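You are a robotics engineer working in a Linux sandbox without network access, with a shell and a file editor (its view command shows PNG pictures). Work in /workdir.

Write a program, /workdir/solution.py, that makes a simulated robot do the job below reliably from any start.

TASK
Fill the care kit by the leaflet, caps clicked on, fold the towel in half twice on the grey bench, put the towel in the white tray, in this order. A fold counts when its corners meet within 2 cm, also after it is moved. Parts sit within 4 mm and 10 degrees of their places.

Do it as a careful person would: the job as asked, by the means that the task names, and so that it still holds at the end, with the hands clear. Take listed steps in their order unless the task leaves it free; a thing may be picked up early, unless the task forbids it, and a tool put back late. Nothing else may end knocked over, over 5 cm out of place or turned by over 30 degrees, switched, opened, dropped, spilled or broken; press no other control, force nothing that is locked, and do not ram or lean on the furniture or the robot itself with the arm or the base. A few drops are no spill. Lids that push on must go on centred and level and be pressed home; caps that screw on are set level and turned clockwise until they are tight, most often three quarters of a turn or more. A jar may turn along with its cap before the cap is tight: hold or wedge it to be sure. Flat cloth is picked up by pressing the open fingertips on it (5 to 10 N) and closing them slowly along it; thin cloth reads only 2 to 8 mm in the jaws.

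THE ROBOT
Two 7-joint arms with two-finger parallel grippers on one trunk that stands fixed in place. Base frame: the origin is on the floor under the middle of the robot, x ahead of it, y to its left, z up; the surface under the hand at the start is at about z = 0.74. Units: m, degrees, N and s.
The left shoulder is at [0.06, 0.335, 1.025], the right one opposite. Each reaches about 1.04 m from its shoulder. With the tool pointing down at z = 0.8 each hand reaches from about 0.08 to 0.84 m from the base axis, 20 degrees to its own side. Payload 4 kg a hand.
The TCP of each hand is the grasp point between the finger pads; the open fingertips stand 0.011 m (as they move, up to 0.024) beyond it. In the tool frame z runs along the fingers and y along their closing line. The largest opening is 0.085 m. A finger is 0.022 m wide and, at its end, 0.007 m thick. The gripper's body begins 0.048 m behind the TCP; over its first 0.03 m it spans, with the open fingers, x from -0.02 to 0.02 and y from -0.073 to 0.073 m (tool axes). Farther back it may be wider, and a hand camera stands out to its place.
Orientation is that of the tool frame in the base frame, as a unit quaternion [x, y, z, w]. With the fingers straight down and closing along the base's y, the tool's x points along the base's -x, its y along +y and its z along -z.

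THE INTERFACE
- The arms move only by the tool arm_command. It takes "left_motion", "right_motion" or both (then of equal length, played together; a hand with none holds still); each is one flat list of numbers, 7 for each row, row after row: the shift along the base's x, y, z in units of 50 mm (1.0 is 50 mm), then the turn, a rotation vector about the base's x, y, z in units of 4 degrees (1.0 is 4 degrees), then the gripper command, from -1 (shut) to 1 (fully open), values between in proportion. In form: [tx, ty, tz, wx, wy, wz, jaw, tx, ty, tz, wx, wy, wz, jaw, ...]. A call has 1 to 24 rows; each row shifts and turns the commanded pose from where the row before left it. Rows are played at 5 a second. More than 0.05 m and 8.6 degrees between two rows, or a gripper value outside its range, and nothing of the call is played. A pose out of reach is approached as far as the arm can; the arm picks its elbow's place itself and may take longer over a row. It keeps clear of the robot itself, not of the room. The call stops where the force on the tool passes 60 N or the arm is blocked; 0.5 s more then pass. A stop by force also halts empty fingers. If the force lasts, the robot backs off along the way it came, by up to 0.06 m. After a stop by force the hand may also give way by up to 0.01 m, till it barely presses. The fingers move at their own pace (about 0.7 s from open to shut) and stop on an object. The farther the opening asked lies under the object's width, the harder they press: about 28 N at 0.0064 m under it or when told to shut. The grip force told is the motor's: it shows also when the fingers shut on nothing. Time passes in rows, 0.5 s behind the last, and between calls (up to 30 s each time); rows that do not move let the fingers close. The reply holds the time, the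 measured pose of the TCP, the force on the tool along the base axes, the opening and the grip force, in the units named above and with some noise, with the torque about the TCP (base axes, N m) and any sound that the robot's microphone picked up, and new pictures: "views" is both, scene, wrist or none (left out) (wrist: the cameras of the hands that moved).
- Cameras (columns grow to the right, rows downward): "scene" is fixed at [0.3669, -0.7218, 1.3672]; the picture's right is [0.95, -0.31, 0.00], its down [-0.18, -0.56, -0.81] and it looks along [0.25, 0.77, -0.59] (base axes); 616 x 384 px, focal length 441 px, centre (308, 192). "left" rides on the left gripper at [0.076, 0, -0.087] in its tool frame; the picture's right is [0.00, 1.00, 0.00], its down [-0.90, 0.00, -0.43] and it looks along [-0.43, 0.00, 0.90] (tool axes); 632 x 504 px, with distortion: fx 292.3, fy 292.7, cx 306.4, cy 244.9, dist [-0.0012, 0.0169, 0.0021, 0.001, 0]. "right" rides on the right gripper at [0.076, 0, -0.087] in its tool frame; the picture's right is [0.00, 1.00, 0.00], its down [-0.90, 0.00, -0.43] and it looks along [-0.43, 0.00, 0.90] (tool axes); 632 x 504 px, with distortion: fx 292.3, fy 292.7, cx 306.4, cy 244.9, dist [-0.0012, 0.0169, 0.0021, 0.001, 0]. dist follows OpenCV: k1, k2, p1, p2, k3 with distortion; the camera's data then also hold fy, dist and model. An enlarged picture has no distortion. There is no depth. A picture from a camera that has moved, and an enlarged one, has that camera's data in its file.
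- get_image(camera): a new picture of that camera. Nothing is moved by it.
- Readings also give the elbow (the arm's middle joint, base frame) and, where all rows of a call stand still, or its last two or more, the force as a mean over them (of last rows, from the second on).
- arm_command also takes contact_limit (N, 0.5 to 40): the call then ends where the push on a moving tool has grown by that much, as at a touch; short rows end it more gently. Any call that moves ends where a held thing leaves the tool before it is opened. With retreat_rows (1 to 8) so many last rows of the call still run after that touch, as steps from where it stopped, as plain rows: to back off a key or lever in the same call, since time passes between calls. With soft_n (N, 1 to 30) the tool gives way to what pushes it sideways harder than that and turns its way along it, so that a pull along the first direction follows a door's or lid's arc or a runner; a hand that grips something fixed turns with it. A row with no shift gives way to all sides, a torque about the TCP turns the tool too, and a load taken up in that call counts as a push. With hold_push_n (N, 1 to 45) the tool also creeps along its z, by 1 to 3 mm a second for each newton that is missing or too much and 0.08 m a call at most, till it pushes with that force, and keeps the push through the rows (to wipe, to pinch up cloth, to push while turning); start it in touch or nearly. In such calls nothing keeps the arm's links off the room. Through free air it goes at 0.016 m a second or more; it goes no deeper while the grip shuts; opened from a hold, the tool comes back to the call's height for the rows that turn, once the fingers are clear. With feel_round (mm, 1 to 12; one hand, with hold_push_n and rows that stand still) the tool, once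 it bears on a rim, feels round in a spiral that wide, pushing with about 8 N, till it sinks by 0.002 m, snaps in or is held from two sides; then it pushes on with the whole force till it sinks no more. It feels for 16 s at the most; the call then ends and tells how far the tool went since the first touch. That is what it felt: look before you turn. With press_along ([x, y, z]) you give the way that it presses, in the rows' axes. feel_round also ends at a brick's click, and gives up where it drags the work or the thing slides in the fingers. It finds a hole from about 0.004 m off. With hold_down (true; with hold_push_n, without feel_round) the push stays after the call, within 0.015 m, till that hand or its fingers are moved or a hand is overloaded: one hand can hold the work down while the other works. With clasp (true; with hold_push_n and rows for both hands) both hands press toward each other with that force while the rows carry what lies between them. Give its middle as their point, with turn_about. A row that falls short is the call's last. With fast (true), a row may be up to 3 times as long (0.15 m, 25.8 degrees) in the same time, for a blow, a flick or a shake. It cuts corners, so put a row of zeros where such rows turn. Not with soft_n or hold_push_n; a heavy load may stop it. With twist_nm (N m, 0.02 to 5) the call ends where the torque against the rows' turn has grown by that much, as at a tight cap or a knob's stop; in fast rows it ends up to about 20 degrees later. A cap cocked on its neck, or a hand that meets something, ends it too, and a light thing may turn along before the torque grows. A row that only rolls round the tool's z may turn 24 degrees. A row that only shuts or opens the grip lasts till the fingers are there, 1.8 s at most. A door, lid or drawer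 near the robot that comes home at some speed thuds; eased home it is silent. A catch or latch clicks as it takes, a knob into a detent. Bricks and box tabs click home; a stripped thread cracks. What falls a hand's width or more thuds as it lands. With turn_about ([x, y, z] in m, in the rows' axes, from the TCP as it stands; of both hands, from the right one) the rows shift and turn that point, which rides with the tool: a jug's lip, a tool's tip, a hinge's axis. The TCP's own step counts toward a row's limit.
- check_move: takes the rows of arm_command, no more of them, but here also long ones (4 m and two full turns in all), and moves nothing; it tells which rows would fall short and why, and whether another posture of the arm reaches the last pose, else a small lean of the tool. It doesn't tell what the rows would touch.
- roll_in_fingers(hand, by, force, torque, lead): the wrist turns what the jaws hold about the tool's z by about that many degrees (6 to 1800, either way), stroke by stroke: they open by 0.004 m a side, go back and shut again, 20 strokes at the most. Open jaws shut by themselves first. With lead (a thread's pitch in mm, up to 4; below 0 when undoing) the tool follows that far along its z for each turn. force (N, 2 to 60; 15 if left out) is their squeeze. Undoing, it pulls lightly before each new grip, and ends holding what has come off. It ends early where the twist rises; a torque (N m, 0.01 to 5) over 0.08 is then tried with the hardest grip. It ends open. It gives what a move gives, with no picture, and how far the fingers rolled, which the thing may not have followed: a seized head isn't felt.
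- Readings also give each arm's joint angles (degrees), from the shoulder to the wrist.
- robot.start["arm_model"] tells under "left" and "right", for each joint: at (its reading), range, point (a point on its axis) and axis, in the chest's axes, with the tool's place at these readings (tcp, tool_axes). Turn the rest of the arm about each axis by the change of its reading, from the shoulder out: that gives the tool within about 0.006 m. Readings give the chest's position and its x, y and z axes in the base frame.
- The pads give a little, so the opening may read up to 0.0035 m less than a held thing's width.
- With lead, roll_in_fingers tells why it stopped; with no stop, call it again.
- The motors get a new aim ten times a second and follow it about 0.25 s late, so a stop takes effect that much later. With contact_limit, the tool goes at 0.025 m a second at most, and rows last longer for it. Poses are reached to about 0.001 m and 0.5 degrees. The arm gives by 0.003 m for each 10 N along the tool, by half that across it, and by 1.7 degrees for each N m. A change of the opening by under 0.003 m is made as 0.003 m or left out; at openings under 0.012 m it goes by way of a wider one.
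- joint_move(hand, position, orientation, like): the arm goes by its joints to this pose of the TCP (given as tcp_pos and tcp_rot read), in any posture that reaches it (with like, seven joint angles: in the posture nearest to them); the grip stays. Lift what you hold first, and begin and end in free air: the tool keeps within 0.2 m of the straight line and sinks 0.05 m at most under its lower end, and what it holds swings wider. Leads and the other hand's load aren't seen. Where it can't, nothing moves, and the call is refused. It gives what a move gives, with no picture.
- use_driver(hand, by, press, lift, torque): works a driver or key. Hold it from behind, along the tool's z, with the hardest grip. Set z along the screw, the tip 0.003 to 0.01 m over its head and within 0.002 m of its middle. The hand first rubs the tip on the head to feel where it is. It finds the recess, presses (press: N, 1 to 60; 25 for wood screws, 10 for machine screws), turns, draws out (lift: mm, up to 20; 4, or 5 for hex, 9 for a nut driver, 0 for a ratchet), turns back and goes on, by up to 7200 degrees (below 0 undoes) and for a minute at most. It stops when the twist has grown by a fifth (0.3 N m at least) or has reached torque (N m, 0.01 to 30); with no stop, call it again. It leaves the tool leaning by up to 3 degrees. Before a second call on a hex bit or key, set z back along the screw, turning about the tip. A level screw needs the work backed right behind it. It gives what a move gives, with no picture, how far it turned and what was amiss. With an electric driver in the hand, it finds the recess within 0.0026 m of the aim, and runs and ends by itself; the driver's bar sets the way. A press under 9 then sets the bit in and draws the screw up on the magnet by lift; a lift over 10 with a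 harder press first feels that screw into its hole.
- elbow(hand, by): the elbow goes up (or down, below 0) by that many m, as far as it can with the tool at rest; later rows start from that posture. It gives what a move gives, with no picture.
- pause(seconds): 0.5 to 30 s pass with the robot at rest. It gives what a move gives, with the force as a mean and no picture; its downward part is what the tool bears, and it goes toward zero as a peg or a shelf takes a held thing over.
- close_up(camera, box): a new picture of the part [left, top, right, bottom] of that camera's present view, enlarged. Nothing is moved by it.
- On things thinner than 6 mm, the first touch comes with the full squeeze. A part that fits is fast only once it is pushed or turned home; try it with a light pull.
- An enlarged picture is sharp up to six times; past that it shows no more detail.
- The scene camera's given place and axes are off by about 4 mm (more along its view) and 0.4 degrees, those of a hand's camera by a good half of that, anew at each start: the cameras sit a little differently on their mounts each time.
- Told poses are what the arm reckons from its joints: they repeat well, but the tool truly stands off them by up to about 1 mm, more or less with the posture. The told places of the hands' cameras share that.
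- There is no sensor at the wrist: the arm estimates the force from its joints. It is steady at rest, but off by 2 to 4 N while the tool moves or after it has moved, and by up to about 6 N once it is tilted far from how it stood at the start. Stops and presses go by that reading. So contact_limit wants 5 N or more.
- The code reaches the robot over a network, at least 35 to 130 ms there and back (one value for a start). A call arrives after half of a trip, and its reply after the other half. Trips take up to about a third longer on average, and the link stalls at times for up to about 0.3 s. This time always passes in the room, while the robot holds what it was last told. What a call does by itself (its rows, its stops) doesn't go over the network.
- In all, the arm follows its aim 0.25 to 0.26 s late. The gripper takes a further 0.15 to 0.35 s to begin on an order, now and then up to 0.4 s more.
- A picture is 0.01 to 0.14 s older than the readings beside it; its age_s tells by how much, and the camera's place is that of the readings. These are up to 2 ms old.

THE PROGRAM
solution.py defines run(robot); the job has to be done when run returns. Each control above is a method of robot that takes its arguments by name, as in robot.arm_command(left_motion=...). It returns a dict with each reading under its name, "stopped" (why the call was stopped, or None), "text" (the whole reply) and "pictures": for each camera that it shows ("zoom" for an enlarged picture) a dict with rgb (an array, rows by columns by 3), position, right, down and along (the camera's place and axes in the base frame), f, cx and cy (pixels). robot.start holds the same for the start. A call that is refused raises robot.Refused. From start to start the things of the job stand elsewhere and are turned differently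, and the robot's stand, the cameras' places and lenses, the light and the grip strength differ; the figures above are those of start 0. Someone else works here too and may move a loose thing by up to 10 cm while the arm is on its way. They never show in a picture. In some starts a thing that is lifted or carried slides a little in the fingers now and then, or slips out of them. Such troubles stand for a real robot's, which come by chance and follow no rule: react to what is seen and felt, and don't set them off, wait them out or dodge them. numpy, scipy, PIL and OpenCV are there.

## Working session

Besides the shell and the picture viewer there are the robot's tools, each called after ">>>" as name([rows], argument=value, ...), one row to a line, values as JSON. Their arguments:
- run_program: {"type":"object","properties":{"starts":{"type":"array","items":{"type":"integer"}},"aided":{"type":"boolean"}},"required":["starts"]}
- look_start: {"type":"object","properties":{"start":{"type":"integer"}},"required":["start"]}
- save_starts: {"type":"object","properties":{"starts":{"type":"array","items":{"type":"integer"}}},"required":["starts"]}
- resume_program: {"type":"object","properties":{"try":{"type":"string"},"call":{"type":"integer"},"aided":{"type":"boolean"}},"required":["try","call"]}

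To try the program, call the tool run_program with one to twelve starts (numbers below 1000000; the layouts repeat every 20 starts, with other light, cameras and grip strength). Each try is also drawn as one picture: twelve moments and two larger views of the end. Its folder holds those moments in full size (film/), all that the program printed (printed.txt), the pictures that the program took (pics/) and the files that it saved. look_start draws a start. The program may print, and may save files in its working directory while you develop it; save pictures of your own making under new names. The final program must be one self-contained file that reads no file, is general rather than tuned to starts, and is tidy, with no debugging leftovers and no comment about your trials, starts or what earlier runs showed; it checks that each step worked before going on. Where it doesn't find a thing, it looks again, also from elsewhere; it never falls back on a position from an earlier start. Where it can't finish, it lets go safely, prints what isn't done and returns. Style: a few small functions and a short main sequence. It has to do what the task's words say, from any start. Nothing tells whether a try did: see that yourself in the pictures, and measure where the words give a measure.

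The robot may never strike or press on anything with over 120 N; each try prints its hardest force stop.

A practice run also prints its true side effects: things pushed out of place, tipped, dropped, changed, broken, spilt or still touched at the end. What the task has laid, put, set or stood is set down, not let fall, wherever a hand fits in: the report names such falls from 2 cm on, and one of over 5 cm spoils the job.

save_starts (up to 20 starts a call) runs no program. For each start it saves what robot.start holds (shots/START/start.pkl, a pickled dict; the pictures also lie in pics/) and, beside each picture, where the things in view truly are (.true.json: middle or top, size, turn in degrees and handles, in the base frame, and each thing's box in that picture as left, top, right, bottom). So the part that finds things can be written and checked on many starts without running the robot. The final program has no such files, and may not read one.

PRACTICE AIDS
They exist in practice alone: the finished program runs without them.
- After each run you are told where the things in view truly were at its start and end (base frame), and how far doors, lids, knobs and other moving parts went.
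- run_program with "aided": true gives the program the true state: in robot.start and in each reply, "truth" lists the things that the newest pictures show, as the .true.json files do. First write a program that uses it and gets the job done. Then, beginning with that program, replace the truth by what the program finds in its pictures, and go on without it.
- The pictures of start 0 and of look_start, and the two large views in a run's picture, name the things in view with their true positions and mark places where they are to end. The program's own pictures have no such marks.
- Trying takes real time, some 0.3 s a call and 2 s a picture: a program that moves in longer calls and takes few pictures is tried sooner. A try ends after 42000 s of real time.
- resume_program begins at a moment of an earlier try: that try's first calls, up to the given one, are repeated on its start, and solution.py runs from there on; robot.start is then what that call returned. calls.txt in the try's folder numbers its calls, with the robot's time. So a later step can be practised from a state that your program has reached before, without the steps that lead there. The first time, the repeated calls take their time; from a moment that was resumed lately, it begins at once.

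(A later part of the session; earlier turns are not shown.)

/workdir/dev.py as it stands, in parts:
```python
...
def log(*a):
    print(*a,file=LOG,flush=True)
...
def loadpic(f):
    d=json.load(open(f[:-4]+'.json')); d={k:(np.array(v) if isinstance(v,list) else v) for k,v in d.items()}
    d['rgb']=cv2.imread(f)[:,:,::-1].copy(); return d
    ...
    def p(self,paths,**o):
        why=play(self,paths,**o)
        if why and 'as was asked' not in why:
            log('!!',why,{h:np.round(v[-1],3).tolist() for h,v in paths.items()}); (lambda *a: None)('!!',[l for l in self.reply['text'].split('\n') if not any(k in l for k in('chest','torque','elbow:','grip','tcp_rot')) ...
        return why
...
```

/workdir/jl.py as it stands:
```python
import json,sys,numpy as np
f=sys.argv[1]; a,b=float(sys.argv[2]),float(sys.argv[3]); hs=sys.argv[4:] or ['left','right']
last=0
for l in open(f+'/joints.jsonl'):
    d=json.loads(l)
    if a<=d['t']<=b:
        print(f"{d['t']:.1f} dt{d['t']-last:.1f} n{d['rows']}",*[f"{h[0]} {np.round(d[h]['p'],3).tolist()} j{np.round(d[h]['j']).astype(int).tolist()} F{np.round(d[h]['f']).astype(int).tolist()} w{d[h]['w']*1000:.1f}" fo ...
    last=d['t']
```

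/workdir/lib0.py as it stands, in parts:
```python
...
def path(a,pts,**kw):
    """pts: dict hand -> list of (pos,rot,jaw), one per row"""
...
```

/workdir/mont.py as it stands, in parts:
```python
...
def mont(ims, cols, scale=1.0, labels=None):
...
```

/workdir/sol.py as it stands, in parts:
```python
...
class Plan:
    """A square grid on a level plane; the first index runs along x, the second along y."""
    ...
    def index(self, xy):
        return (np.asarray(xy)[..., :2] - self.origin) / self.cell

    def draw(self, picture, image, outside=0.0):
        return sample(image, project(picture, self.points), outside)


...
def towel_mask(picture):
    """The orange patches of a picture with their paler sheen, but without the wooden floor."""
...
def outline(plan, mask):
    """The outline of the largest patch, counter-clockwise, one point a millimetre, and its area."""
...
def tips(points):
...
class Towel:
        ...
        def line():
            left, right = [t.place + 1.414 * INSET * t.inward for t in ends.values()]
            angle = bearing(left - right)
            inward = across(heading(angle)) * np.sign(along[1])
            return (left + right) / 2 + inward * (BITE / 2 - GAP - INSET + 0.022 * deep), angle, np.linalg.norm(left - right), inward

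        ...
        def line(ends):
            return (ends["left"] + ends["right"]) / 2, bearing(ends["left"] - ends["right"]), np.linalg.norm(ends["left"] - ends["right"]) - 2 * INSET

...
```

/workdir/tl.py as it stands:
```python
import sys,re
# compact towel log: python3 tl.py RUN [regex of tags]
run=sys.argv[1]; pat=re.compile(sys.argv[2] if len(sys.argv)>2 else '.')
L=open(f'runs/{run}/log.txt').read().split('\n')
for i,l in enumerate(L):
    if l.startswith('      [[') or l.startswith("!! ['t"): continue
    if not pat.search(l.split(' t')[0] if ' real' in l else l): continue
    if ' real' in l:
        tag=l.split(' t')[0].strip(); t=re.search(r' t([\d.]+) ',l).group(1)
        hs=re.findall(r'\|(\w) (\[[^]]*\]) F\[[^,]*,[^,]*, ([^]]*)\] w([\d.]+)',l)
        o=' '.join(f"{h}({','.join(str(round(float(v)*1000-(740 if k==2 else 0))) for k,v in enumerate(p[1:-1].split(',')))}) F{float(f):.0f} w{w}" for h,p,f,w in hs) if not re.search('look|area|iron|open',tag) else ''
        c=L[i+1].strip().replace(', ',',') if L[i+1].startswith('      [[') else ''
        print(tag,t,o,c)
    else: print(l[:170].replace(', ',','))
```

```bash
cd /workdir && for s in 0 7 8 10 11 13; do echo "== $s"; python3 tl.py 040_start$s 'flaps|laid|open$|FOLD1' | grep -B2 -A2 '^flaps \[' | cut -c1-160; done
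```

```text
== 0
laid 66.5 l(643,350,28) F1 w2.6 r(643,93,31) F4 w2.6 [[615,372,7],[412,351,6],[424,59,5],[618,77,4]] 0.81 0.762
laid 97.0 l(643,360,28) F-0 w1.9 r(644,83,32) F5 w1.9 [[373,360,1],[643,360,28],[630,73,4],[393,65,2]] 0.89 0.768
flaps [[667.0,371.0],[692.0,76.0]]
flaps 114.4 l(664,354,28) F1 w1.9 r(683,92,28) F-2 w0.0 [[381,352,1],[664,365,1],[706,81,1],[413,57,2]] 1.0 0.752
laid 115.4 l(664,354,60) F-1 w1.9 r(683,93,60) F-1 w0.0 [[383,355,1],[664,365,33],[710,86,1],[416,60,2]] 1.0 0.785
laid 146.7 l(643,359,28) F1 w2.6 r(644,83,28) F0 w2.9 [[643,374,5],[381,339,8],[396,49,2],[629,74,2]] 0.91 0.757
flaps [[661.0,370.0],[690.0,74.0]]
flaps 163.7 l(660,353,26) F-0 w1.9 r(682,90,27) F-1 w0.0 [[658,376,15],[385,327,9],[417,36,2],[712,81,1]] 1.0 0.756
laid 164.8 l(660,353,59) F0 w1.9 r(682,89,58) F-1 w0.0 [[657,375,48],[389,330,8],[421,40,2],[714,86,1]] 0.98 0.788
== 7
laid 204.2 l(694,220,28) F2 w1.9 r(694,-79,28) F1 w3.1 [[659,155,1],[643,242,1],[572,-40,2],[617,-43,3]] 0.43 0.782
laid 235.8 l(694,201,28) F1 w2.5 r(694,-58,28) F0 w2.5 [[441,229,7],[693,222,11],[678,-73,3],[443,-66,3]] 0.87 0.766
flaps [[720.0,218.0],[732.0,-75.0]]
flaps 252.6 l(717,201,28) F2 w1.5 r(726,-58,27) F-1 w0.0 [[444,232,7],[716,215,22],[733,-74,1],[443,-64,4]] 0.98 0.762
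laid 253.7 l(717,202,61) F0 w1.5 r(726,-58,60) F-0 w0.0 [[451,239,7],[716,216,55],[735,-73,1],[445,-57,4]] 0.95 0.795
laid 285.3 l(693,204,28) F2 w2.8 r(693,-62,28) F1 w9.3 [[692,221,24],[427,204,1],[438,-92,3],[679,-68,2]] 0.91 0.764
flaps [[711.0,219.0],[713.0,-75.0]]
flaps 301.5 l(706,200,28) F0 w1.5 r(707,-59,28) F2 w1.5 [[706,224,13],[427,203,1],[443,-95,2],[706,-63,34]] 0.96 0.774
laid 308.4 l(453,182,33) F1 w1.5 r(457,-78,31) F0 w1.5 [[452,205,18],[432,202,1],[437,-95,5],[456,-83,38]] 0.48 0.778
== 8
laid 32.9 l(533,249,28) F0 w3.2 r(533,-6,29) F2 w3.5 [[533,258,18],[299,188,5],[404,-86,1],[572,28,1]] 0.72 0.769
laid 65.9 l(533,258,28) F2 w2.7 r(534,-15,28) F3 w2.4 [[274,273,12],[533,272,10],[534,-28,6],[279,-17,1]] 0.91 0.762
flaps [[555.0,270.0],[554.0,-27.0]]
flaps 81.5 l(548,252,27) F-1 w1.6 r(550,-11,26) F0 w1.6 [[275,273,12],[549,270,15],[550,-27,15],[279,-17,1]] 0.97 0.756
laid 88.8 l(289,255,32) F-1 w1.6 r(295,2,30) F1 w1.6 [[274,277,3],[288,273,20],[295,-15,19],[274,-15,1]] 0.5 0.76
== 10
laid 186.9 l(533,205,29) F2 w3.3 r(533,-62,28) F0 w2.4 [[314,262,4],[534,208,33],[533,-59,28],[284,-34,1]] 0.83 0.773
laid 218.5 l(532,203,28) F2 w2.9 r(533,-61,28) F-0 w2.9 [[277,222,3],[546,209,1],[535,-85,18],[285,-76,2]] 0.89 0.764
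flaps [[568.0,205.0],[557.0,-89.0]]
flaps 238.7 l(561,186,27) F1 w0.0 r(552,-72,27) F1 w3.5 [[280,206,3],[576,202,1],[552,-90,14],[305,-90,2]] 0.94 0.756
laid 239.7 l(562,187,61) F0 w0.0 r(552,-72,60) F-1 w3.5 [[282,202,3],[580,200,1],[552,-90,47],[312,-94,2]] 0.93 0.788
== 11
laid 32.1 l(534,178,30) F3 w2.7 r(533,-32,31) F8 w2.4 [[280,102,5],[472,236,1],[438,94,3],[484,-89,4]] 0.61 0.767
laid 63.2 l(533,203,28) F-1 w3.1 r(533,-60,28) F1 w2.4 [[532,217,17],[296,215,14],[280,-72,4],[532,-68,15]] 0.89 0.768
flaps [[571.0,221.0],[567.0,-71.0]]
flaps 78.8 l(565,204,28) F0 w2.7 r(564,-51,30) F7 w2.7 [[566,219,3],[308,213,14],[294,-76,4],[564,-67,5]] 0.94 0.757
laid 85.8 l(312,191,33) F-1 w2.7 r(312,-58,32) F6 w2.0 [[313,205,8],[308,211,14],[294,-77,1],[312,-73,7]] 0.46 0.761
--
laid 211.8 l(533,202,28) F0 w2.4 r(533,-59,28) F1 w2.4 [[278,-102,2],[262,196,1],[533,216,6],[518,-79,2]] 0.9 0.758
laid 241.4 l(532,208,28) F-0 w2.4 r(533,-65,28) F3 w2.4 [[533,-80,4],[532,222,5],[263,222,6],[269,-74,1]] 0.93 0.759
flaps [[547.0,222.0],[552.0,-79.0]]
flaps 256.3 l(543,204,28) F-0 w1.7 r(547,-62,27) F1 w1.7 [[547,-79,15],[542,219,18],[263,222,6],[269,-74,1]] 0.98 0.758
laid 263.4 l(281,207,33) F-0 w1.7 r(284,-56,32) F2 w1.7 [[284,-73,19],[280,221,23],[267,223,4],[263,-73,1]] 0.51 0.763
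== 13
laid 127.8 l(618,271,32) F4 w1.5 r(617,-28,29) F1 w2.8 [[572,237,4],[618,-28,22],[423,-16,1],[439,276,1]] 0.71 0.773
laid 160.4 l(616,260,28) F-2 w2.4 r(618,-16,33) F7 w1.5 [[347,273,1],[354,-13,15],[617,-24,4],[615,274,7]] 0.93 0.76
flaps [[634.0,274.0],[638.0,-22.0]]
flaps 177.3 l(630,256,28) F-0 w1.5 r(633,-4,26) F-0 w1.5 [[347,273,1],[354,-14,15],[634,-22,14],[629,274,17]] 0.98 0.757
laid 184.4 l(363,258,33) F-1 w1.5 r(366,8,31) F-1 w1.5 [[347,274,1],[343,-12,16],[366,-10,19],[362,276,22]] 0.48 0.766
```

```bash
cd /workdir && for s in 8 11 13 7; do echo "== $s"; python3 tl.py 040_start$s | grep -B7 '^FOLD1' | grep -v corner | tail -6 | cut -c1-160; done; ls runs/040_start8 runs/040_start8/pics | head -60 | tr '\n' ' '
```

```text
== 8
arc 88.8 l(289,255,32) F-1 w1.6 r(295,2,30) F1 w1.6 [[274,277,3],[288,273,20],[295,-15,19],[274,-15,1]] 0.5 0.76
laid 88.8 l(289,255,32) F-1 w1.6 r(295,2,30) F1 w1.6 [[274,277,3],[288,273,20],[295,-15,19],[274,-15,1]] 0.5 0.76
open 92.3  [[274,277,5],[273,276,6],[256,-13,1],[275,-15,1]] 0.52 0.756
FOLD1 94.9 l(351,60,351) F-1 w85.3 r(401,-261,278) F1 w85.3 [[274,277,5],[273,276,6],[256,-13,1],[275,-15,1]] 0.52 0.756
== 11
FOLD1 92.8 l(351,12,352) F0 w85.3 r(400,-308,279) F1 w85.3 [[325,205,5],[308,211,14],[294,-76,3],[312,-76,21]] 0.46 0.761
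--
arc 263.4 l(281,207,33) F-0 w1.7 r(284,-56,32) F2 w1.7 [[284,-73,19],[280,221,23],[267,223,4],[263,-73,1]] 0.51 0.763
laid 263.4 l(281,207,33) F-0 w1.7 r(284,-56,32) F2 w1.7 [[284,-73,19],[280,221,23],[267,223,4],[263,-73,1]] 0.51 0.763
open 267.1  [[242,-65,1],[263,225,3],[266,224,3],[264,-73,1]] 0.52 0.756
FOLD1 269.7 l(352,11,351) F-0 w85.3 r(401,-309,279) F1 w85.3 [[242,-65,1],[263,225,3],[266,224,3],[264,-73,1]] 0.52 0.756
== 13
arc 184.4 l(363,258,33) F-1 w1.5 r(366,8,31) F-1 w1.5 [[347,274,1],[343,-12,16],[366,-10,19],[362,276,22]] 0.48 0.766
laid 184.4 l(363,258,33) F-1 w1.5 r(366,8,31) F-1 w1.5 [[347,274,1],[343,-12,16],[366,-10,19],[362,276,22]] 0.48 0.766
open 187.8  [[348,275,1],[341,-14,13],[333,-8,17],[349,279,2]] 0.51 0.758
FOLD1 191.9 l(436,60,353) F-2 w85.3 r(436,-259,280) F-1 w84.8 [[348,275,1],[341,-14,13],[333,-8,17],[349,279,2]] 0.51 0.758
== 7
arc 308.4 l(453,182,33) F1 w1.5 r(457,-78,31) F0 w1.5 [[452,205,18],[432,202,1],[437,-95,5],[456,-83,38]] 0.48 0.778
laid 308.4 l(453,182,33) F1 w1.5 r(457,-78,31) F0 w1.5 [[452,205,18],[432,202,1],[437,-95,5],[456,-83,38]] 0.48 0.778
open 311.9  [[408,201,7],[432,202,1],[437,-95,1],[424,-94,4]] 0.52 0.756
FOLD1 316.1 l(512,10,353) F0 w85.3 r(499,-311,280) F0 w85.3 [[408,201,7],[432,202,1],[437,-95,1],[424,-94,4]] 0.52 0.756
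runs/040_start8: calls.txt film film.png joints.jsonl log.txt pics printed.txt snap_00.pkl snap_01.pkl solution.py  runs/040_start8/pics: 000_left.json 000_left.png 000_right.json 000_right.png 000_scene.json 000_scene.png 001_left.json 001_left.png 001_right.json 001_right.png 003_left.json 003_left.png 003_right.json 003_right.png 004_left.json 004_left.png 004_right.json 004_right.png 005_left.json 005_left.png 005_right.json 005_right.png 019_left.json 019_left.png 019_right.json 019_right.png 020_left.json 020_left.png 020_right.json 020_right.png 021_left.json 021_left.png 021_right.json 021_right.png 023_left.json 023_left.png 023_right.json 023_right.png 034_left.json 034_left.png 034_right.json 034_right.png 036_left.json 036_left.png 036_right.json 036_right.png 037_left.json 
```

```bash
cd /workdir && ls runs/040_start8/pics/*.png | sed 's/.*\///' | tr '\n' ' '; cat mont.py; python3 - <<'E'
import pickle,cv2,glob,numpy as np
from mont import mont
ims=[];lab=[]
for s in (8,11,13,7):
    for f in sorted(glob.glob(f'runs/040_start{s}/snap_*.pkl')):
        d=pickle.load(open(f,'rb')); ims.append(cv2.resize(d['zoom']['rgb'][:,:,::-1],(480,384))); lab.append(f"{s} {d['tag']} {d['hand']}")
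cv2.imwrite('viz/a.png',mont(ims,4,0.8,lab))
E
```

```text
000_left.png 000_right.png 000_scene.png 001_left.png 001_right.png 003_left.png 003_right.png 004_left.png 004_right.png 005_left.png 005_right.png 019_left.png 019_right.png 020_left.png 020_right.png 021_left.png 021_right.png 023_left.png 023_right.png 034_left.png 034_right.png 036_left.png 036_right.png 037_left.png 037_right.png 041_left.png 041_right.png 043_left.png 043_right.png 045_left.png 045_right.png 047_zoom.png 048_zoom.png 049_left.png 049_right.png 055_left.png 055_right.png 061_left.png 065_left.png 066_left.png 066_right.png 068_left.png 068_right.png 079_left.png 079_right.png 080_left.png 080_right.png 082_left.png 082_right.png 093_left.png 093_right.png 094_left.png 094_right.png 096_left.png 096_right.png import cv2, numpy as np, sys
def mont(ims, cols, scale=1.0, labels=None):
    ims=[cv2.resize(i,None,fx=scale,fy=scale,interpolation=cv2.INTER_AREA if scale<1 else cv2.INTER_CUBIC) for i in ims]
    h=max(i.shape[0] for i in ims); w=max(i.shape[1] for i in ims)
    rows=(len(ims)+cols-1)//cols
    out=np.zeros((rows*h,cols*w,3),np.uint8)
    for k,i in enumerate(ims):
        if i.ndim==2: i=cv2.cvtColor(i,cv2.COLOR_GRAY2BGR)
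        r,c=divmod(k,cols)
        out[r*h:r*h+i.shape[0],c*w:c*w+i.shape[1]]=i
        if labels: cv2.putText(out,str(labels[k]),(c*w+4,r*h+16),0,0.55,(0,0,255),2)
    return out
if __name__=='__main__':
    out=sys.argv[1]; cols=int(sys.argv[2]); sc=float(sys.argv[3]); fs=sys.argv[4:]
    cv2.imwrite(out,mont([cv2.imread(f) for f in fs],cols,sc,[f.split('/')[-1][:-4] for f in fs]))
```

View /workdir/viz/a.png

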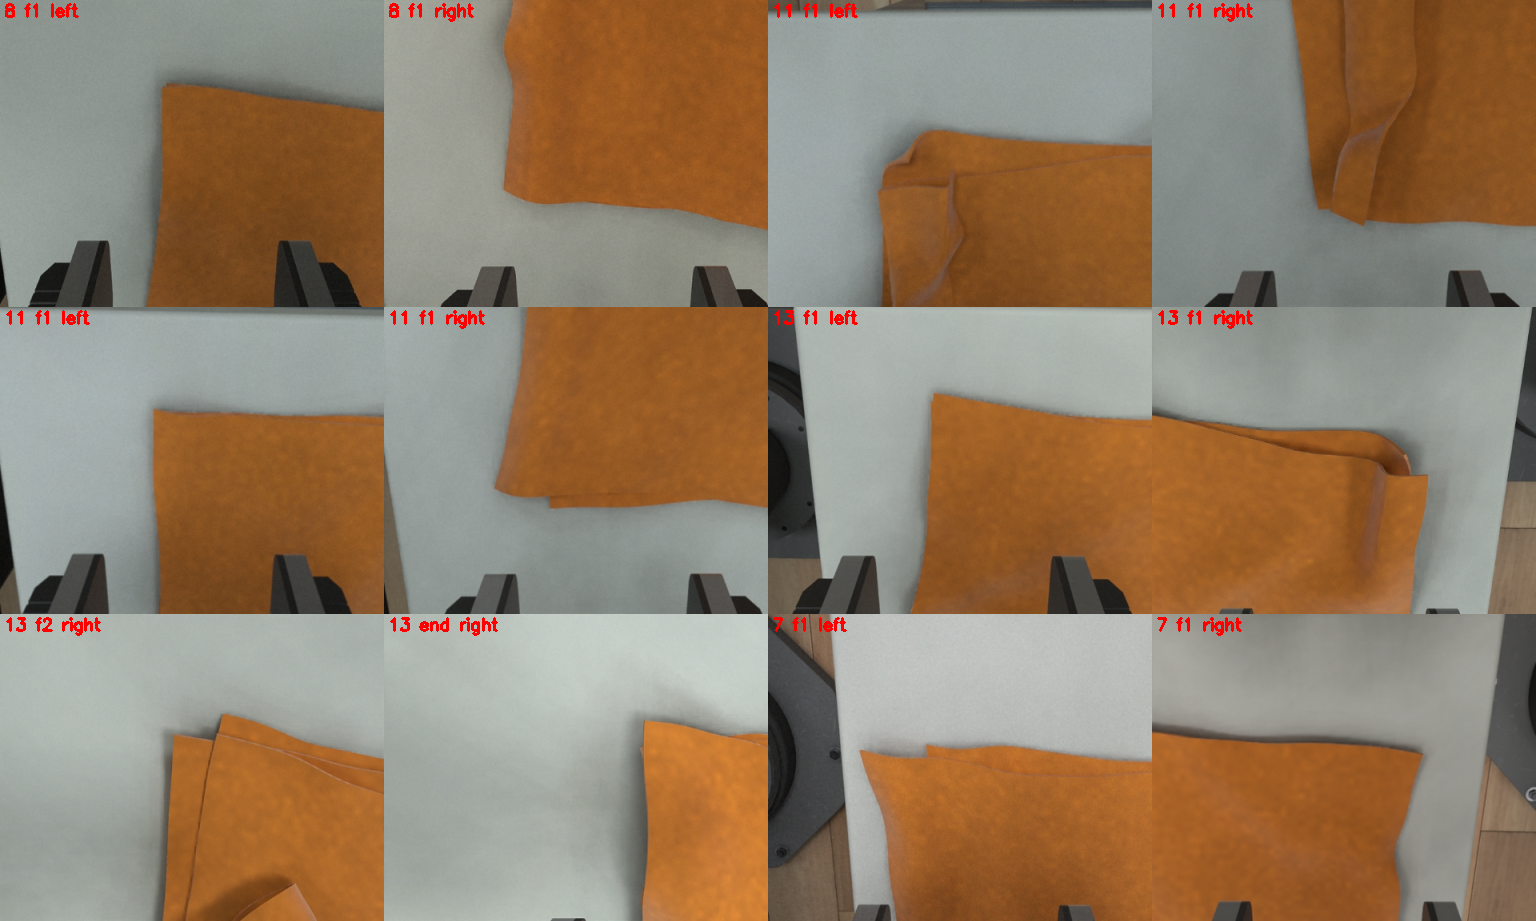

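```bash
cd /workdir && python3 - <<'E'
import cv2
from mont import mont
ims=[];lab=[]
for k in ('037','041','043'):
    for h in ('left','right'):
        im=cv2.imread(f'runs/040_start8/pics/{k}_{h}.png'); 
        im=im[60:400,130:500] if k!='037' else im[40:300,150:450]
        ims.append(cv2.resize(im,(555,510),interpolation=cv2.INTER_CUBIC)); lab.append(k+h)
cv2.imwrite('viz/a.png',mont([ims[i] for i in (0,2,4,1,3,5)],3,0.9,[lab[i] for i in (0,2,4,1,3,5)]))
E
python3 tl.py 040_start8 | grep -A12 'flaps \[' | head -14| cut -c1-170
```

```text
flaps [[555.0,270.0],[554.0,-27.0]]
flaps 81.5 l(548,252,27) F-1 w1.6 r(550,-11,26) F0 w1.6 [[275,273,12],[549,270,15],[550,-27,15],[279,-17,1]] 0.97 0.756
arc 85.8 l(352,255,129) F0 w1.6 r(359,0,128) F1 w1.6 [[273,273,13],[352,273,117],[359,-17,116],[281,-17,1]] 0.52 0.858
   corner left [([275.0,273.0],80,0.68)]
   corner right [([280.0,-15.0],92,0.94)]
arc 88.8 l(289,255,32) F-1 w1.6 r(295,2,30) F1 w1.6 [[274,277,3],[288,273,20],[295,-15,19],[274,-15,1]] 0.5 0.76
   corner left [([275.0,258.0],89,0.0)]
   corner right [([273.0,-7.0],54,0.0),([296.0,-27.0],16,0.0),([302.0,-30.0],47,0.0)]
laid 88.8 l(289,255,32) F-1 w1.6 r(295,2,30) F1 w1.6 [[274,277,3],[288,273,20],[295,-15,19],[274,-15,1]] 0.5 0.76
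open 92.3  [[274,277,5],[273,276,6],[256,-13,1],[275,-15,1]] 0.52 0.756
FOLD1 94.9 l(351,60,351) F-1 w85.3 r(401,-261,278) F1 w85.3 [[274,277,5],[273,276,6],[256,-13,1],[275,-15,1]] 0.52 0.756
slid 101.5 l(342,282,13) F5 w85.6 r(401,-261,279) F2 w85.3 [[270,339,-6],[270,339,-4],[273,43,2],[292,43,1]] 0.52 0.756
overhang 105.0 l(342,141,352) F0 w85.3 r(401,-252,279) F2 w85.3 [[270,336,-15],[270,336,-13],[273,44,2],[292,43,1]] 0.52 0.756
```

View /workdir/viz/a.png

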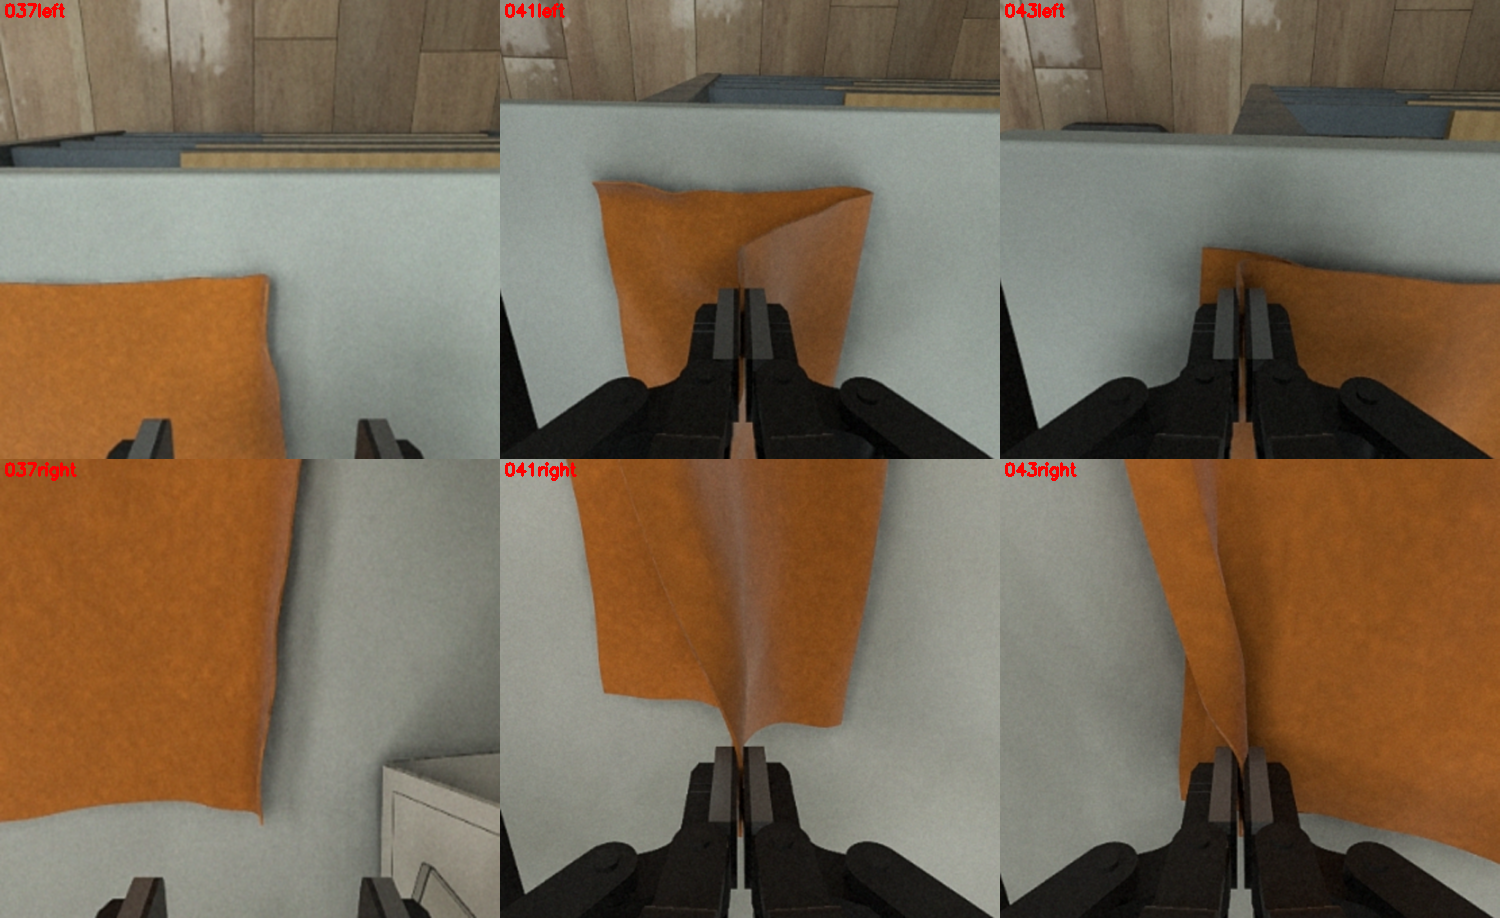

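```bash
cd /workdir
cat exp_reach2.py | head -50; head -c 2500 runs/039*/log.txt
```

```text
import sys; sys.path.insert(0,'/workdir')
from exp_reach import *
def run(robot):
    arms=Arms(robot); arms.move({'left':pose([0.42,0.55,1.05],180),'right':pose([0.36,-0.1,0.98],180)},step=0.05)
    def chk(tag,**k):
        tx=robot.check_move(**k)['text'].replace('\n',' '); open('full.txt','a').write(f'{tag} {tx[:400]}\n')
        return 'ok' if 'short' not in tx or 'no row' in tx.lower() else 'X'
    for xf in(0.202,0.252,0.302,0.402):
      for y in(-0.05,0.03,0.08,0.13,0.18,0.23):
        o=[]
        for lean in((0,45),(-10,45),(-20,42),(0,35),(-10,35)):
            g=tip_pose(np.array([xf-0.027,y-0.02,0.72]),180,lean,0.06); m=changed(g,0.12*UP)
            o.append(chk((xf,y,lean),right_motion=rows(arms.pose['right'],m)+rows(m,g,3))+f'{stretch("right",g):.2f}')
        dev.log(xf,y,o)
    arms.move({'left':pose([0.36,0.25,1.06],270),'right':pose([0.36,-0.05,1.06],90)},step=0.05)
    for xf,yl in((0.202,0.256),(0.202,0.306),(0.252,0.456),(0.252,0.306)):
        hold=Hold(HANDS,np.array([0.4,yl-0.19]),90,0.27,np.array([0.4,yl-0.19]),90)
        A=hold.poses(np.array([xf-0.045,yl-0.19]),90,0.30); B=hold.poses(np.array([xf-0.045,yl-0.19]),90,0.19)
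        dev.log(xf,yl,chk((xf,yl),**{h+'_motion':rows(arms.pose[h],A[h])+rows(A[h],B[h],3) for h in HANDS}),{h:B[h].round(2).tolist() for h in HANDS})
    hold=Hold(HANDS,np.array([0.4,0.066]),90,0.27,np.array([0.4,0.066]),90)
    arms.move(hold.poses(np.array([0.157,0.066]),90,0.30),hold.poses(np.array([0.157,0.066]),90,0.19),views='scene')
    arms.move({'left':pose([0.42,0.55,1.05],180),'right':pose([0.36,-0.1,0.98],180)},step=0.05)
    g=tip_pose(np.array([0.175,0.15,0.72]),180,(-10,45),0.06); arms.go('right',changed(g,0.12*UP),g,views='scene'); dev.log(arms.reply['text'][:900])
0.202 -0.05 ['X0.14', 'X0.19', 'X0.24', 'X0.14', 'X0.19']
0.202 0.03 ['X0.18', 'X0.22', 'X0.27', 'X0.20', 'X0.23']
0.202 0.08 ['X0.21', 'X0.25', 'X0.29', 'X0.24', 'X0.27']
0.202 0.13 ['X0.25', 'X0.28', 'X0.33', 'X0.28', 'X0.31']
0.202 0.18 ['X0.30', 'X0.32', 'X0.36', 'X0.33', 'X0.35']
0.202 0.23 ['X0.34', 'X0.36', 'X0.40', 'X0.38', 'X0.40']
0.252 -0.05 ['X0.18', 'X0.23', 'ok0.28', 'X0.19', 'X0.24']
0.252 0.03 ['X0.21', 'ok0.26', 'ok0.31', 'X0.23', 'ok0.27']
0.252 0.08 ['X0.24', 'ok0.28', 'ok0.33', 'ok0.27', 'ok0.30']
0.252 0.13 ['ok0.28', 'ok0.31', 'ok0.36', 'ok0.31', 'ok0.34']
0.252 0.18 ['ok0.32', 'ok0.35', 'ok0.39', 'ok0.35', 'ok0.38']
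0.252 0.23 ['ok0.36', 'ok0.39', 'ok0.43', 'ok0.39', 'ok0.42']
0.302 -0.05 ['X0.23', 'ok0.28', 'ok0.33', 'X0.23', 'ok0.28']
0.302 0.03 ['ok0.25', 'ok0.30', 'ok0.35', 'ok0.27', 'ok0.31']
0.302 0.08 ['ok0.28', 'ok0.32', 'ok0.37', 'ok0.30', 'ok0.34']
0.302 0.13 ['ok0.31', 'ok0.35', 'ok0.40', 'ok0.34', 'ok0.37']
0.302 0.18 ['ok0.35', 'ok0.38', 'ok0.43', 'ok0.38', 'ok0.41']
0.302 0.23 ['ok0.39', 'ok0.42', 'ok0.46', 'ok0.42', 'ok0.45']
0.402 -0.05 ['ok0.32', 'ok0.38', 'ok0.43', 'ok0.33', 'ok0.38']
0.402 0.03 ['ok0.34', 'ok0.39', 'ok0.44', 'ok0.35', 'ok0.40']
0.402 0.08 ['ok0.36', 'ok0.41', 'ok0.46', 'ok0.38', 'ok0.42']
0.402 0.13 ['ok0.39', 'ok0.43', 'ok0.48', 'ok0.41', 'ok0.45']
0.402 0.18 ['ok0.42', 'ok0.46', 'ok0.51', 'ok0.44', 'ok0.48']
0.402 0.23 ['ok0.45', 'ok0.49', 'ok0.54', 'ok0.48', 'ok0.51']
0.202 0.256 ok {'left': [0.16, 0.2, 0.95, 270.0, 0.0, 0.0, 0.0], 'right': [0.16, -0.07, 0.95, 90.0, 0.0, 0.0, 0.0]}
0.202 0.306 X {'left': [0.16, 0.25, 0.95, 270.0, 0.0, 0.0, 0.0], 'right': [0.16, -0.02, 0.95, 90.0, 0.0, 0.0, 0.0]}
0.252 0.456 ok {'left': [0.21, 0.4, 0.95, 270.0, 0.0, 0.0, 0.0], 'right': [0.21, 0.13, 0.95, 270.0, 0.0, 0.0, 0.0]}
0.252 0.306 ok {'left': [0.21, 0.25, 0.95, 270.0, 0.0, 0.0, 0.0], 'right': [0.21, -0.02, 0.95, 90.0, 0.0, 0.0, 0.0]}
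!! fell short {'right': [0.178, 0.137, 0.733, 180.0, -10.0, 45.0, 0.06]}
t: 31.9
left_tcp_pos: [0.4194, 0.5472, 1.0497]
left_tcp_rot: [1.0, -0.001, -0.002, 0.001]
left_force: [-1.2, -1.3, 1.4]
left_torque: [0.21, -0.04, 0.02]
left_gripper_width: 0.0853
left_grip_force: 0.1
left_joint angles: [120.4, -17.6, 145.4, 88.2, 10.2, 77.5, 24.2]
left_elbow: [0.1369, 0.4277, 1.4271]
right_tcp_pos: [0.1788, 0.1366, 0.7801]
right_tcp_rot: [0.919, 0.001, -0.087, -0.383]
right_force: [-1.2, 0.1, -1.2]
right_torque: [0.08, 0.17, 0.03]
right_gripper_width: 0.0605
right_grip_force: 0.0
right_
```

```bash
cd /workdir && python3 - <<'E'
import json,glob,numpy as np
for s in (5,8,10,11,1,0):
    print('start',s)
    o=[]
    for l in open(f'runs/040_start{s}/joints.jsonl'):
        d=json.loads(l)
        if 'left' in d and 'right' in d: o.append((d['t'],d['left']['j'],d['right']['j'],d['left']['p']))
    print(' L j1',[round(x[1][0]) for x in o][:75:2]); print(' R j1',[round(x[2][0]) for x in o][:75:2])
E
python3 jl.py 040_start8 0 45 | cut -c1-220 | head -40; grep -n "joint_move\|elbow" src/b_kit.py
```

```text
start 5
 L j1 [57, 66, 42, 40, 59, 29, 32, 54, 38, 59, 38, 27, 104, 64, 55, 80, 35, 38, 82, 72, 133, 159, 164, 153, 165, 166, 132, 164, 160, 149, 151, 149, 153, 150, 142, 156, 110, 143]
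 R j1 [12, 1, 23, 20, 42, 27, 27, 45, 45, 82, 64, 48, 16, 45, 44, 79, 47, 48, 42, 41, 80, 65, 48, 13, 48, 49, 76, 47, 48, 53, 54, 54, 25, 24, 26, 32, 27, 28]
start 8
 L j1 [65, 84, 50, 49, 74, 33, 37, 52, 46, 38, 52, 24, 27, 43, 40, 56, 77, 102, 132, 175, 175, 155, 155, 175, 169, 169, 111, 157, 153, 175, 175]
 R j1 [7, -5, 58, 59, 55, 36, 36, 57, 54, 51, 87, 50, 51, 33, 33, 53, 53, 26, 50, 50, 48, 32, 32, 26, 55, 54, 48, 32, 32, 30, 38]
start 10
 L j1 [56, 76, 49, 48, 77, 36, 40, 54, 48, 49, 26, 27, 41, 38, 129, 65, 46, 76, 58, 49, 71, 34, 37, 78, 64, 94, 59, 41, 106, 54, 55, 99, 46, 50, 48, 44, 126, 67]
 R j1 [-6, -28, 33, 40, 21, 19, 18, 32, 32, 38, 33, 33, 46, 46, 7, 15, 12, -23, 26, 26, 39, 26, 27, 18, 24, 32, 31, 23, -38, 22, 24, 31, 24, 23, 22, 24, 33, 32]
start 11
 L j1 [63, 82, 50, 48, 73, 36, 39, 58, 53, 45, 35, 25, 78, 40, 66, 58, 90, 106, 73, 64, 121, 52, 54, 49, 47, 120, 69, 49, 78, 59, 53, 122, 48, 51, 92, 73, 124, 66]
 R j1 [-7, -23, 58, 60, 7, 13, 12, 22, 23, 42, 38, 28, -27, 11, 14, 25, -27, -27, 43, 43, 35, 26, 26, 20, 24, -4, 8, 7, -38, 20, 20, -5, 9, 7, 24, 40, 32, 31]
start 1
 L j1 [52, 59, 35, 34, 45, 21, 23, 22, 20, 45, 26, 17, 54, 12, 13, 39, 17, 19, 16, 14, 41, 25, 17, 52, 27, 21, 7, 5, 43, 6, -22, 36, 16, 18, 43, 38, 102, 60]
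 R j1 [11, 2, 29, 25, 46, 32, 32, 54, 54, 42, 35, 28, 5, 52, 50, 35, 27, 27, 46, 47, 37, 32, 26, 0, 36, 37, 58, 41, 0, 42, 42, 61, 38, 38, 40, 39, 64, 57]
start 0
 L j1 [25, 5, 4, 1, 1, 1, 35, 16, 15, 18, 7, 8, 17, 10, 21, 12, 8, 39, 9, 9, 9, 22, 11, 26, 15, 10, 41, 11, 12, 12]
 R j1 [-15, 37, 41, 24, 23, 27, -16, 41, 41, 46, 35, 35, 42, 42, 44, 39, 34, -18, 33, 33, 33, 43, 44, 46, 40, 34, -18, 34, 34, 34]Traceback (most recent call last):
  File "/workdir/jl.py", line 4, in <module>
    for l in open(f+'/joints.jsonl'):
             ~~~~^^^^^^^^^^^^^^^^^^^
FileNotFoundError: [Errno 2] No such file or directory: '040_start8/joints.jsonl'
```

```bash
cd /workdir && sed -n '1p;16p;33p;122p' runs/039*/full.txt; cat exp_reach.py | head -12; python3 - <<'E'
import pickle,numpy as np
for s in range(0,20,3):
    d=pickle.load(open(f'/workdir/shots/{s}/start.pkl','rb')); print(s,d['left_joint angles'],d['left_tcp_pos'],d['right_joint angles'],d['right_tcp_pos'])
print([ (j['range']) for j in d['arm_model']['left']['joints']] if 'joints' in d['arm_model']['left'] else d['arm_model']['left'])
E
cat kin.py | head -40
```

```text
(0.202, -0.05, (0, 45)) right hand would fall short: row 5, 6, 7, 8, 9 (row 5: joint 4 at its end (1 is at the shoulder); short by 0.038 m and 7.0 degrees; no clear posture reaches the last pose from here)
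(0.202, 0.13, (0, 45)) right hand would fall short: row 8, 9 (row 8: the arm would meet the robot's body; short by 0.012 m and 0.0 degrees; no clear posture reaches the last pose from here)
(0.252, -0.05, (-20, 42)) every row is in reach
(0.202, 0.306) left hand would fall short: row 7, 8, 9 (row 7: the arm would meet the robot's body; short by 0.035 m and 0.0 degrees; another posture of the arm reaches the last pose)
import sys; sys.path.insert(0,'/workdir')
from exp_face import *
def rows(a,b,n=6):
    out=[];last=a
    for p in np.linspace(a,b,n+1)[1:]:
        out+=[*(p[:3]-last[:3])/0.05,*(rotation(p)*rotation(last).inv()).as_rotvec(degrees=True)/4,0.]; last=p
    return [float(v) for v in out]
def run(robot):
    arms=Arms(robot); arms.move({'left':pose([0.42,0.5,1.05],180),'right':pose([0.4,-0.2,1.0],180)},step=0.05)
    for xf in(0.202,0.252,0.302):
      for y in(-0.08,0.0,0.08,0.16):
        o=[]
0 [-4.5, 33.4, -42.2, 80.5, 22.6, 74.6, 141.1] [0.5194, 0.1592, 0.9876] [-38.1, 39.3, -67.9, 82.8, 36.4, 81.9, 150.0] [0.5283, -0.3382, 1.0046]
3 [42.8, 21.1, -4.3, 83.4, 1.6, 75.7, 132.8] [0.3758, 0.0036, 1.0301] [-8.3, 30.3, 32.2, 81.6, -16.3, 72.8, -138.1] [0.4994, -0.5627, 0.9823]
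6 [17.0, 22.6, -22.4, 77.2, 8.5, 81.9, 140.9] [0.4513, 0.0876, 1.0611] [-40.8, 34.6, -81.8, 86.9, 34.2, 87.9, 139.4] [0.4649, -0.2818, 1.0576]
9 [-24.5, 21.5, -65.6, 87.6, 19.6, 83.6, 138.2] [0.4199, 0.1867, 1.0757] [-10.4, 29.7, -46.4, 77.7, 21.1, 81.5, 144.8] [0.5091, -0.1885, 1.0385]
12 [43.5, 21.6, -4.1, 82.8, 1.6, 75.7, 132.3] [0.376, -0.0017, 1.0285] [8.6, 23.7, 44.5, 87.6, -16.9, 75.6, -142.3] [0.4769, -0.4922, 1.0189]
15 [24.0, 18.9, -25.6, 87.5, 8.3, 75.5, 129.7] [0.3729, 0.0426, 1.036] [22.1, 23.1, 56.9, 88.9, -19.6, 78.6, -143.3] [0.4723, -0.4521, 1.0365]
18 [1.9, 33.4, -37.5, 73.7, 19.9, 79.3, 141.6] [0.5268, 0.132, 1.0125] [26.1, 33.2, 51.8, 81.9, -26.2, 77.4, -153.2] [0.5509, -0.3659, 0.9933]
{'at': [1.93, 33.41, -37.46, 73.72, 19.9, 79.31, 141.59], 'range': [[-175.0, 175.0], [-126.0, 126.0], [-175.0, 175.0], [2.0, 145.0], [-175.0, 175.0], [-117.0, 117.0], [-175.0, 175.0]], 'point': [[0.06, 0.33, -0.1284], [0.0602, 0.3354, 0.0], [0.1762, 0.3378, 0.1756], [0.2885, 0.329, 0.3534], [0.4457, 0.1969, 0.3168], [0.5272, 0.1321, 0.2972], [0.527, 0.132, 0.1297]], 'axis': [[0.0, 0.0, -1.0], [0.0336, 0.9994, 0.0], [0.5503, -0.0185, 0.8348], [0.5341, 0.7763, -0.3349], [0.7703, -0.61, -0.1856], [0.6208, 0.784, -0.0005], [-0.0004, -0.0003, -1.0]], 'slides': [False, False, False, False, False, False, False], 'tcp': [0.527, 0.1319, -0.0123], 'tool_axes': [[-1.0, -0.0006, 0.0004], [-0.0006, 1.0, -0.0003], [-0.0004, -0.0003, -1.0]]}
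import numpy as np, pickle
from scipy.spatial.transform import Rotation as Rot
class Arm:
    def __init__(s,start,h):
        m=start['arm_model'][h]; C=np.array(start['chest axes']).T; c=np.array(start['chest position'])
        s.at=np.radians(m['at']); s.lim=np.radians(m['range'])
        s.pt=np.array(m['point'])@C.T+c; s.ax=np.array(m['axis'])@C.T; s.ax/=np.linalg.norm(s.ax,axis=1)[:,None]
        s.tcp=C@np.array(m['tcp'])+c; s.R=Rot.from_matrix(C@np.array(m['tool_axes']).T).as_matrix()
    def fk(s,q):
        R=np.eye(3); t=np.zeros(3); P=[];A=[]
        Rs=Rot.from_rotvec(s.ax*(q-s.at)[:,None]).as_matrix()
        for i in range(7):
            P.append(R@s.pt[i]+t); A.append(R@s.ax[i])
            t=t+R@(s.pt[i]-Rs[i]@s.pt[i]); R=R@Rs[i]
        return R@s.tcp+t,R@s.R,np.array(P),np.array(A)
    def ik(s,p,rot,q0,it=60):
        q=np.array(q0,float)
        for _ in range(it):
            x,R,P,A=s.fk(q)
            e=np.r_[p-x,0.3*Rot.from_matrix(rot.as_matrix()@R.T).as_rotvec()]
            if np.linalg.norm(e)<1e-4: break
            J=np.r_[np.cross(A,x-P).T,0.3*A.T]
            dq=J.T@np.linalg.solve(J@J.T+1e-3*np.eye(6),e)
            q=np.clip(q+dq*min(1,0.3/np.abs(dq).max()),s.lim[:,0],s.lim[:,1])
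        return q,np.linalg.norm(e)
```

```bash
cd /workdir && cat > t7.py <<'E'
from sol import *
from dev import *
from mont import mont
import re
ims=[];lab=[]
for s in (0,1,2,5,6,7,8,10,11,13,18,19):
    f=sorted(glob.glob(f'runs/040_start{s}/pics/*_left.png'))
    f=[x for x in f if int(x.split('/')[-1][:3]) in (3,4)][-1]; p=loadpic(f)
    L=open(f'runs/040_start{s}/log.txt').read().split('\n'); i=[k for k,l in enumerate(L) if l.startswith('look')][0]
    C=np.array(json.loads(L[i+1].strip().split(']]')[0]+']]'))/1000
    plan=Plan(C.mean(0),0.13,0.0005,0.744); im=plan.draw(p,p['rgb'][:,:,::-1].copy())
    big=Plan(C.mean(0),0.35,0.001,0.744); pts,area=outline(big,big.draw(p,towel_mask(p)))
    for k,c in enumerate(C): cv2.putText(im,str(k),tuple(plan.index(c).astype(int)[::-1]),0,0.8,(255,0,0),2); cv2.circle(im,tuple(plan.index(c).astype(int)[::-1]),4,(255,0,0),-1)
    T=tips(pts); cen=pts.mean(0)
    for t in T:
        q=tuple(plan.index(t.place).astype(int)[::-1]); cv2.circle(im,q,5,(0,0,255),2); cv2.line(im,q,tuple(plan.index(t.place+0.025*t.inward).astype(int)[::-1]),(0,0,255),1)
        cv2.putText(im,f'{t.angle:.0f}',q,0,0.6,(0,0,0),2)
    ims.append(im); lab.append(s)
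cv2.imwrite('viz/a.png',mont(ims,4,0.72,lab))
E
python3 t7.py
```

```text
(no output)
```

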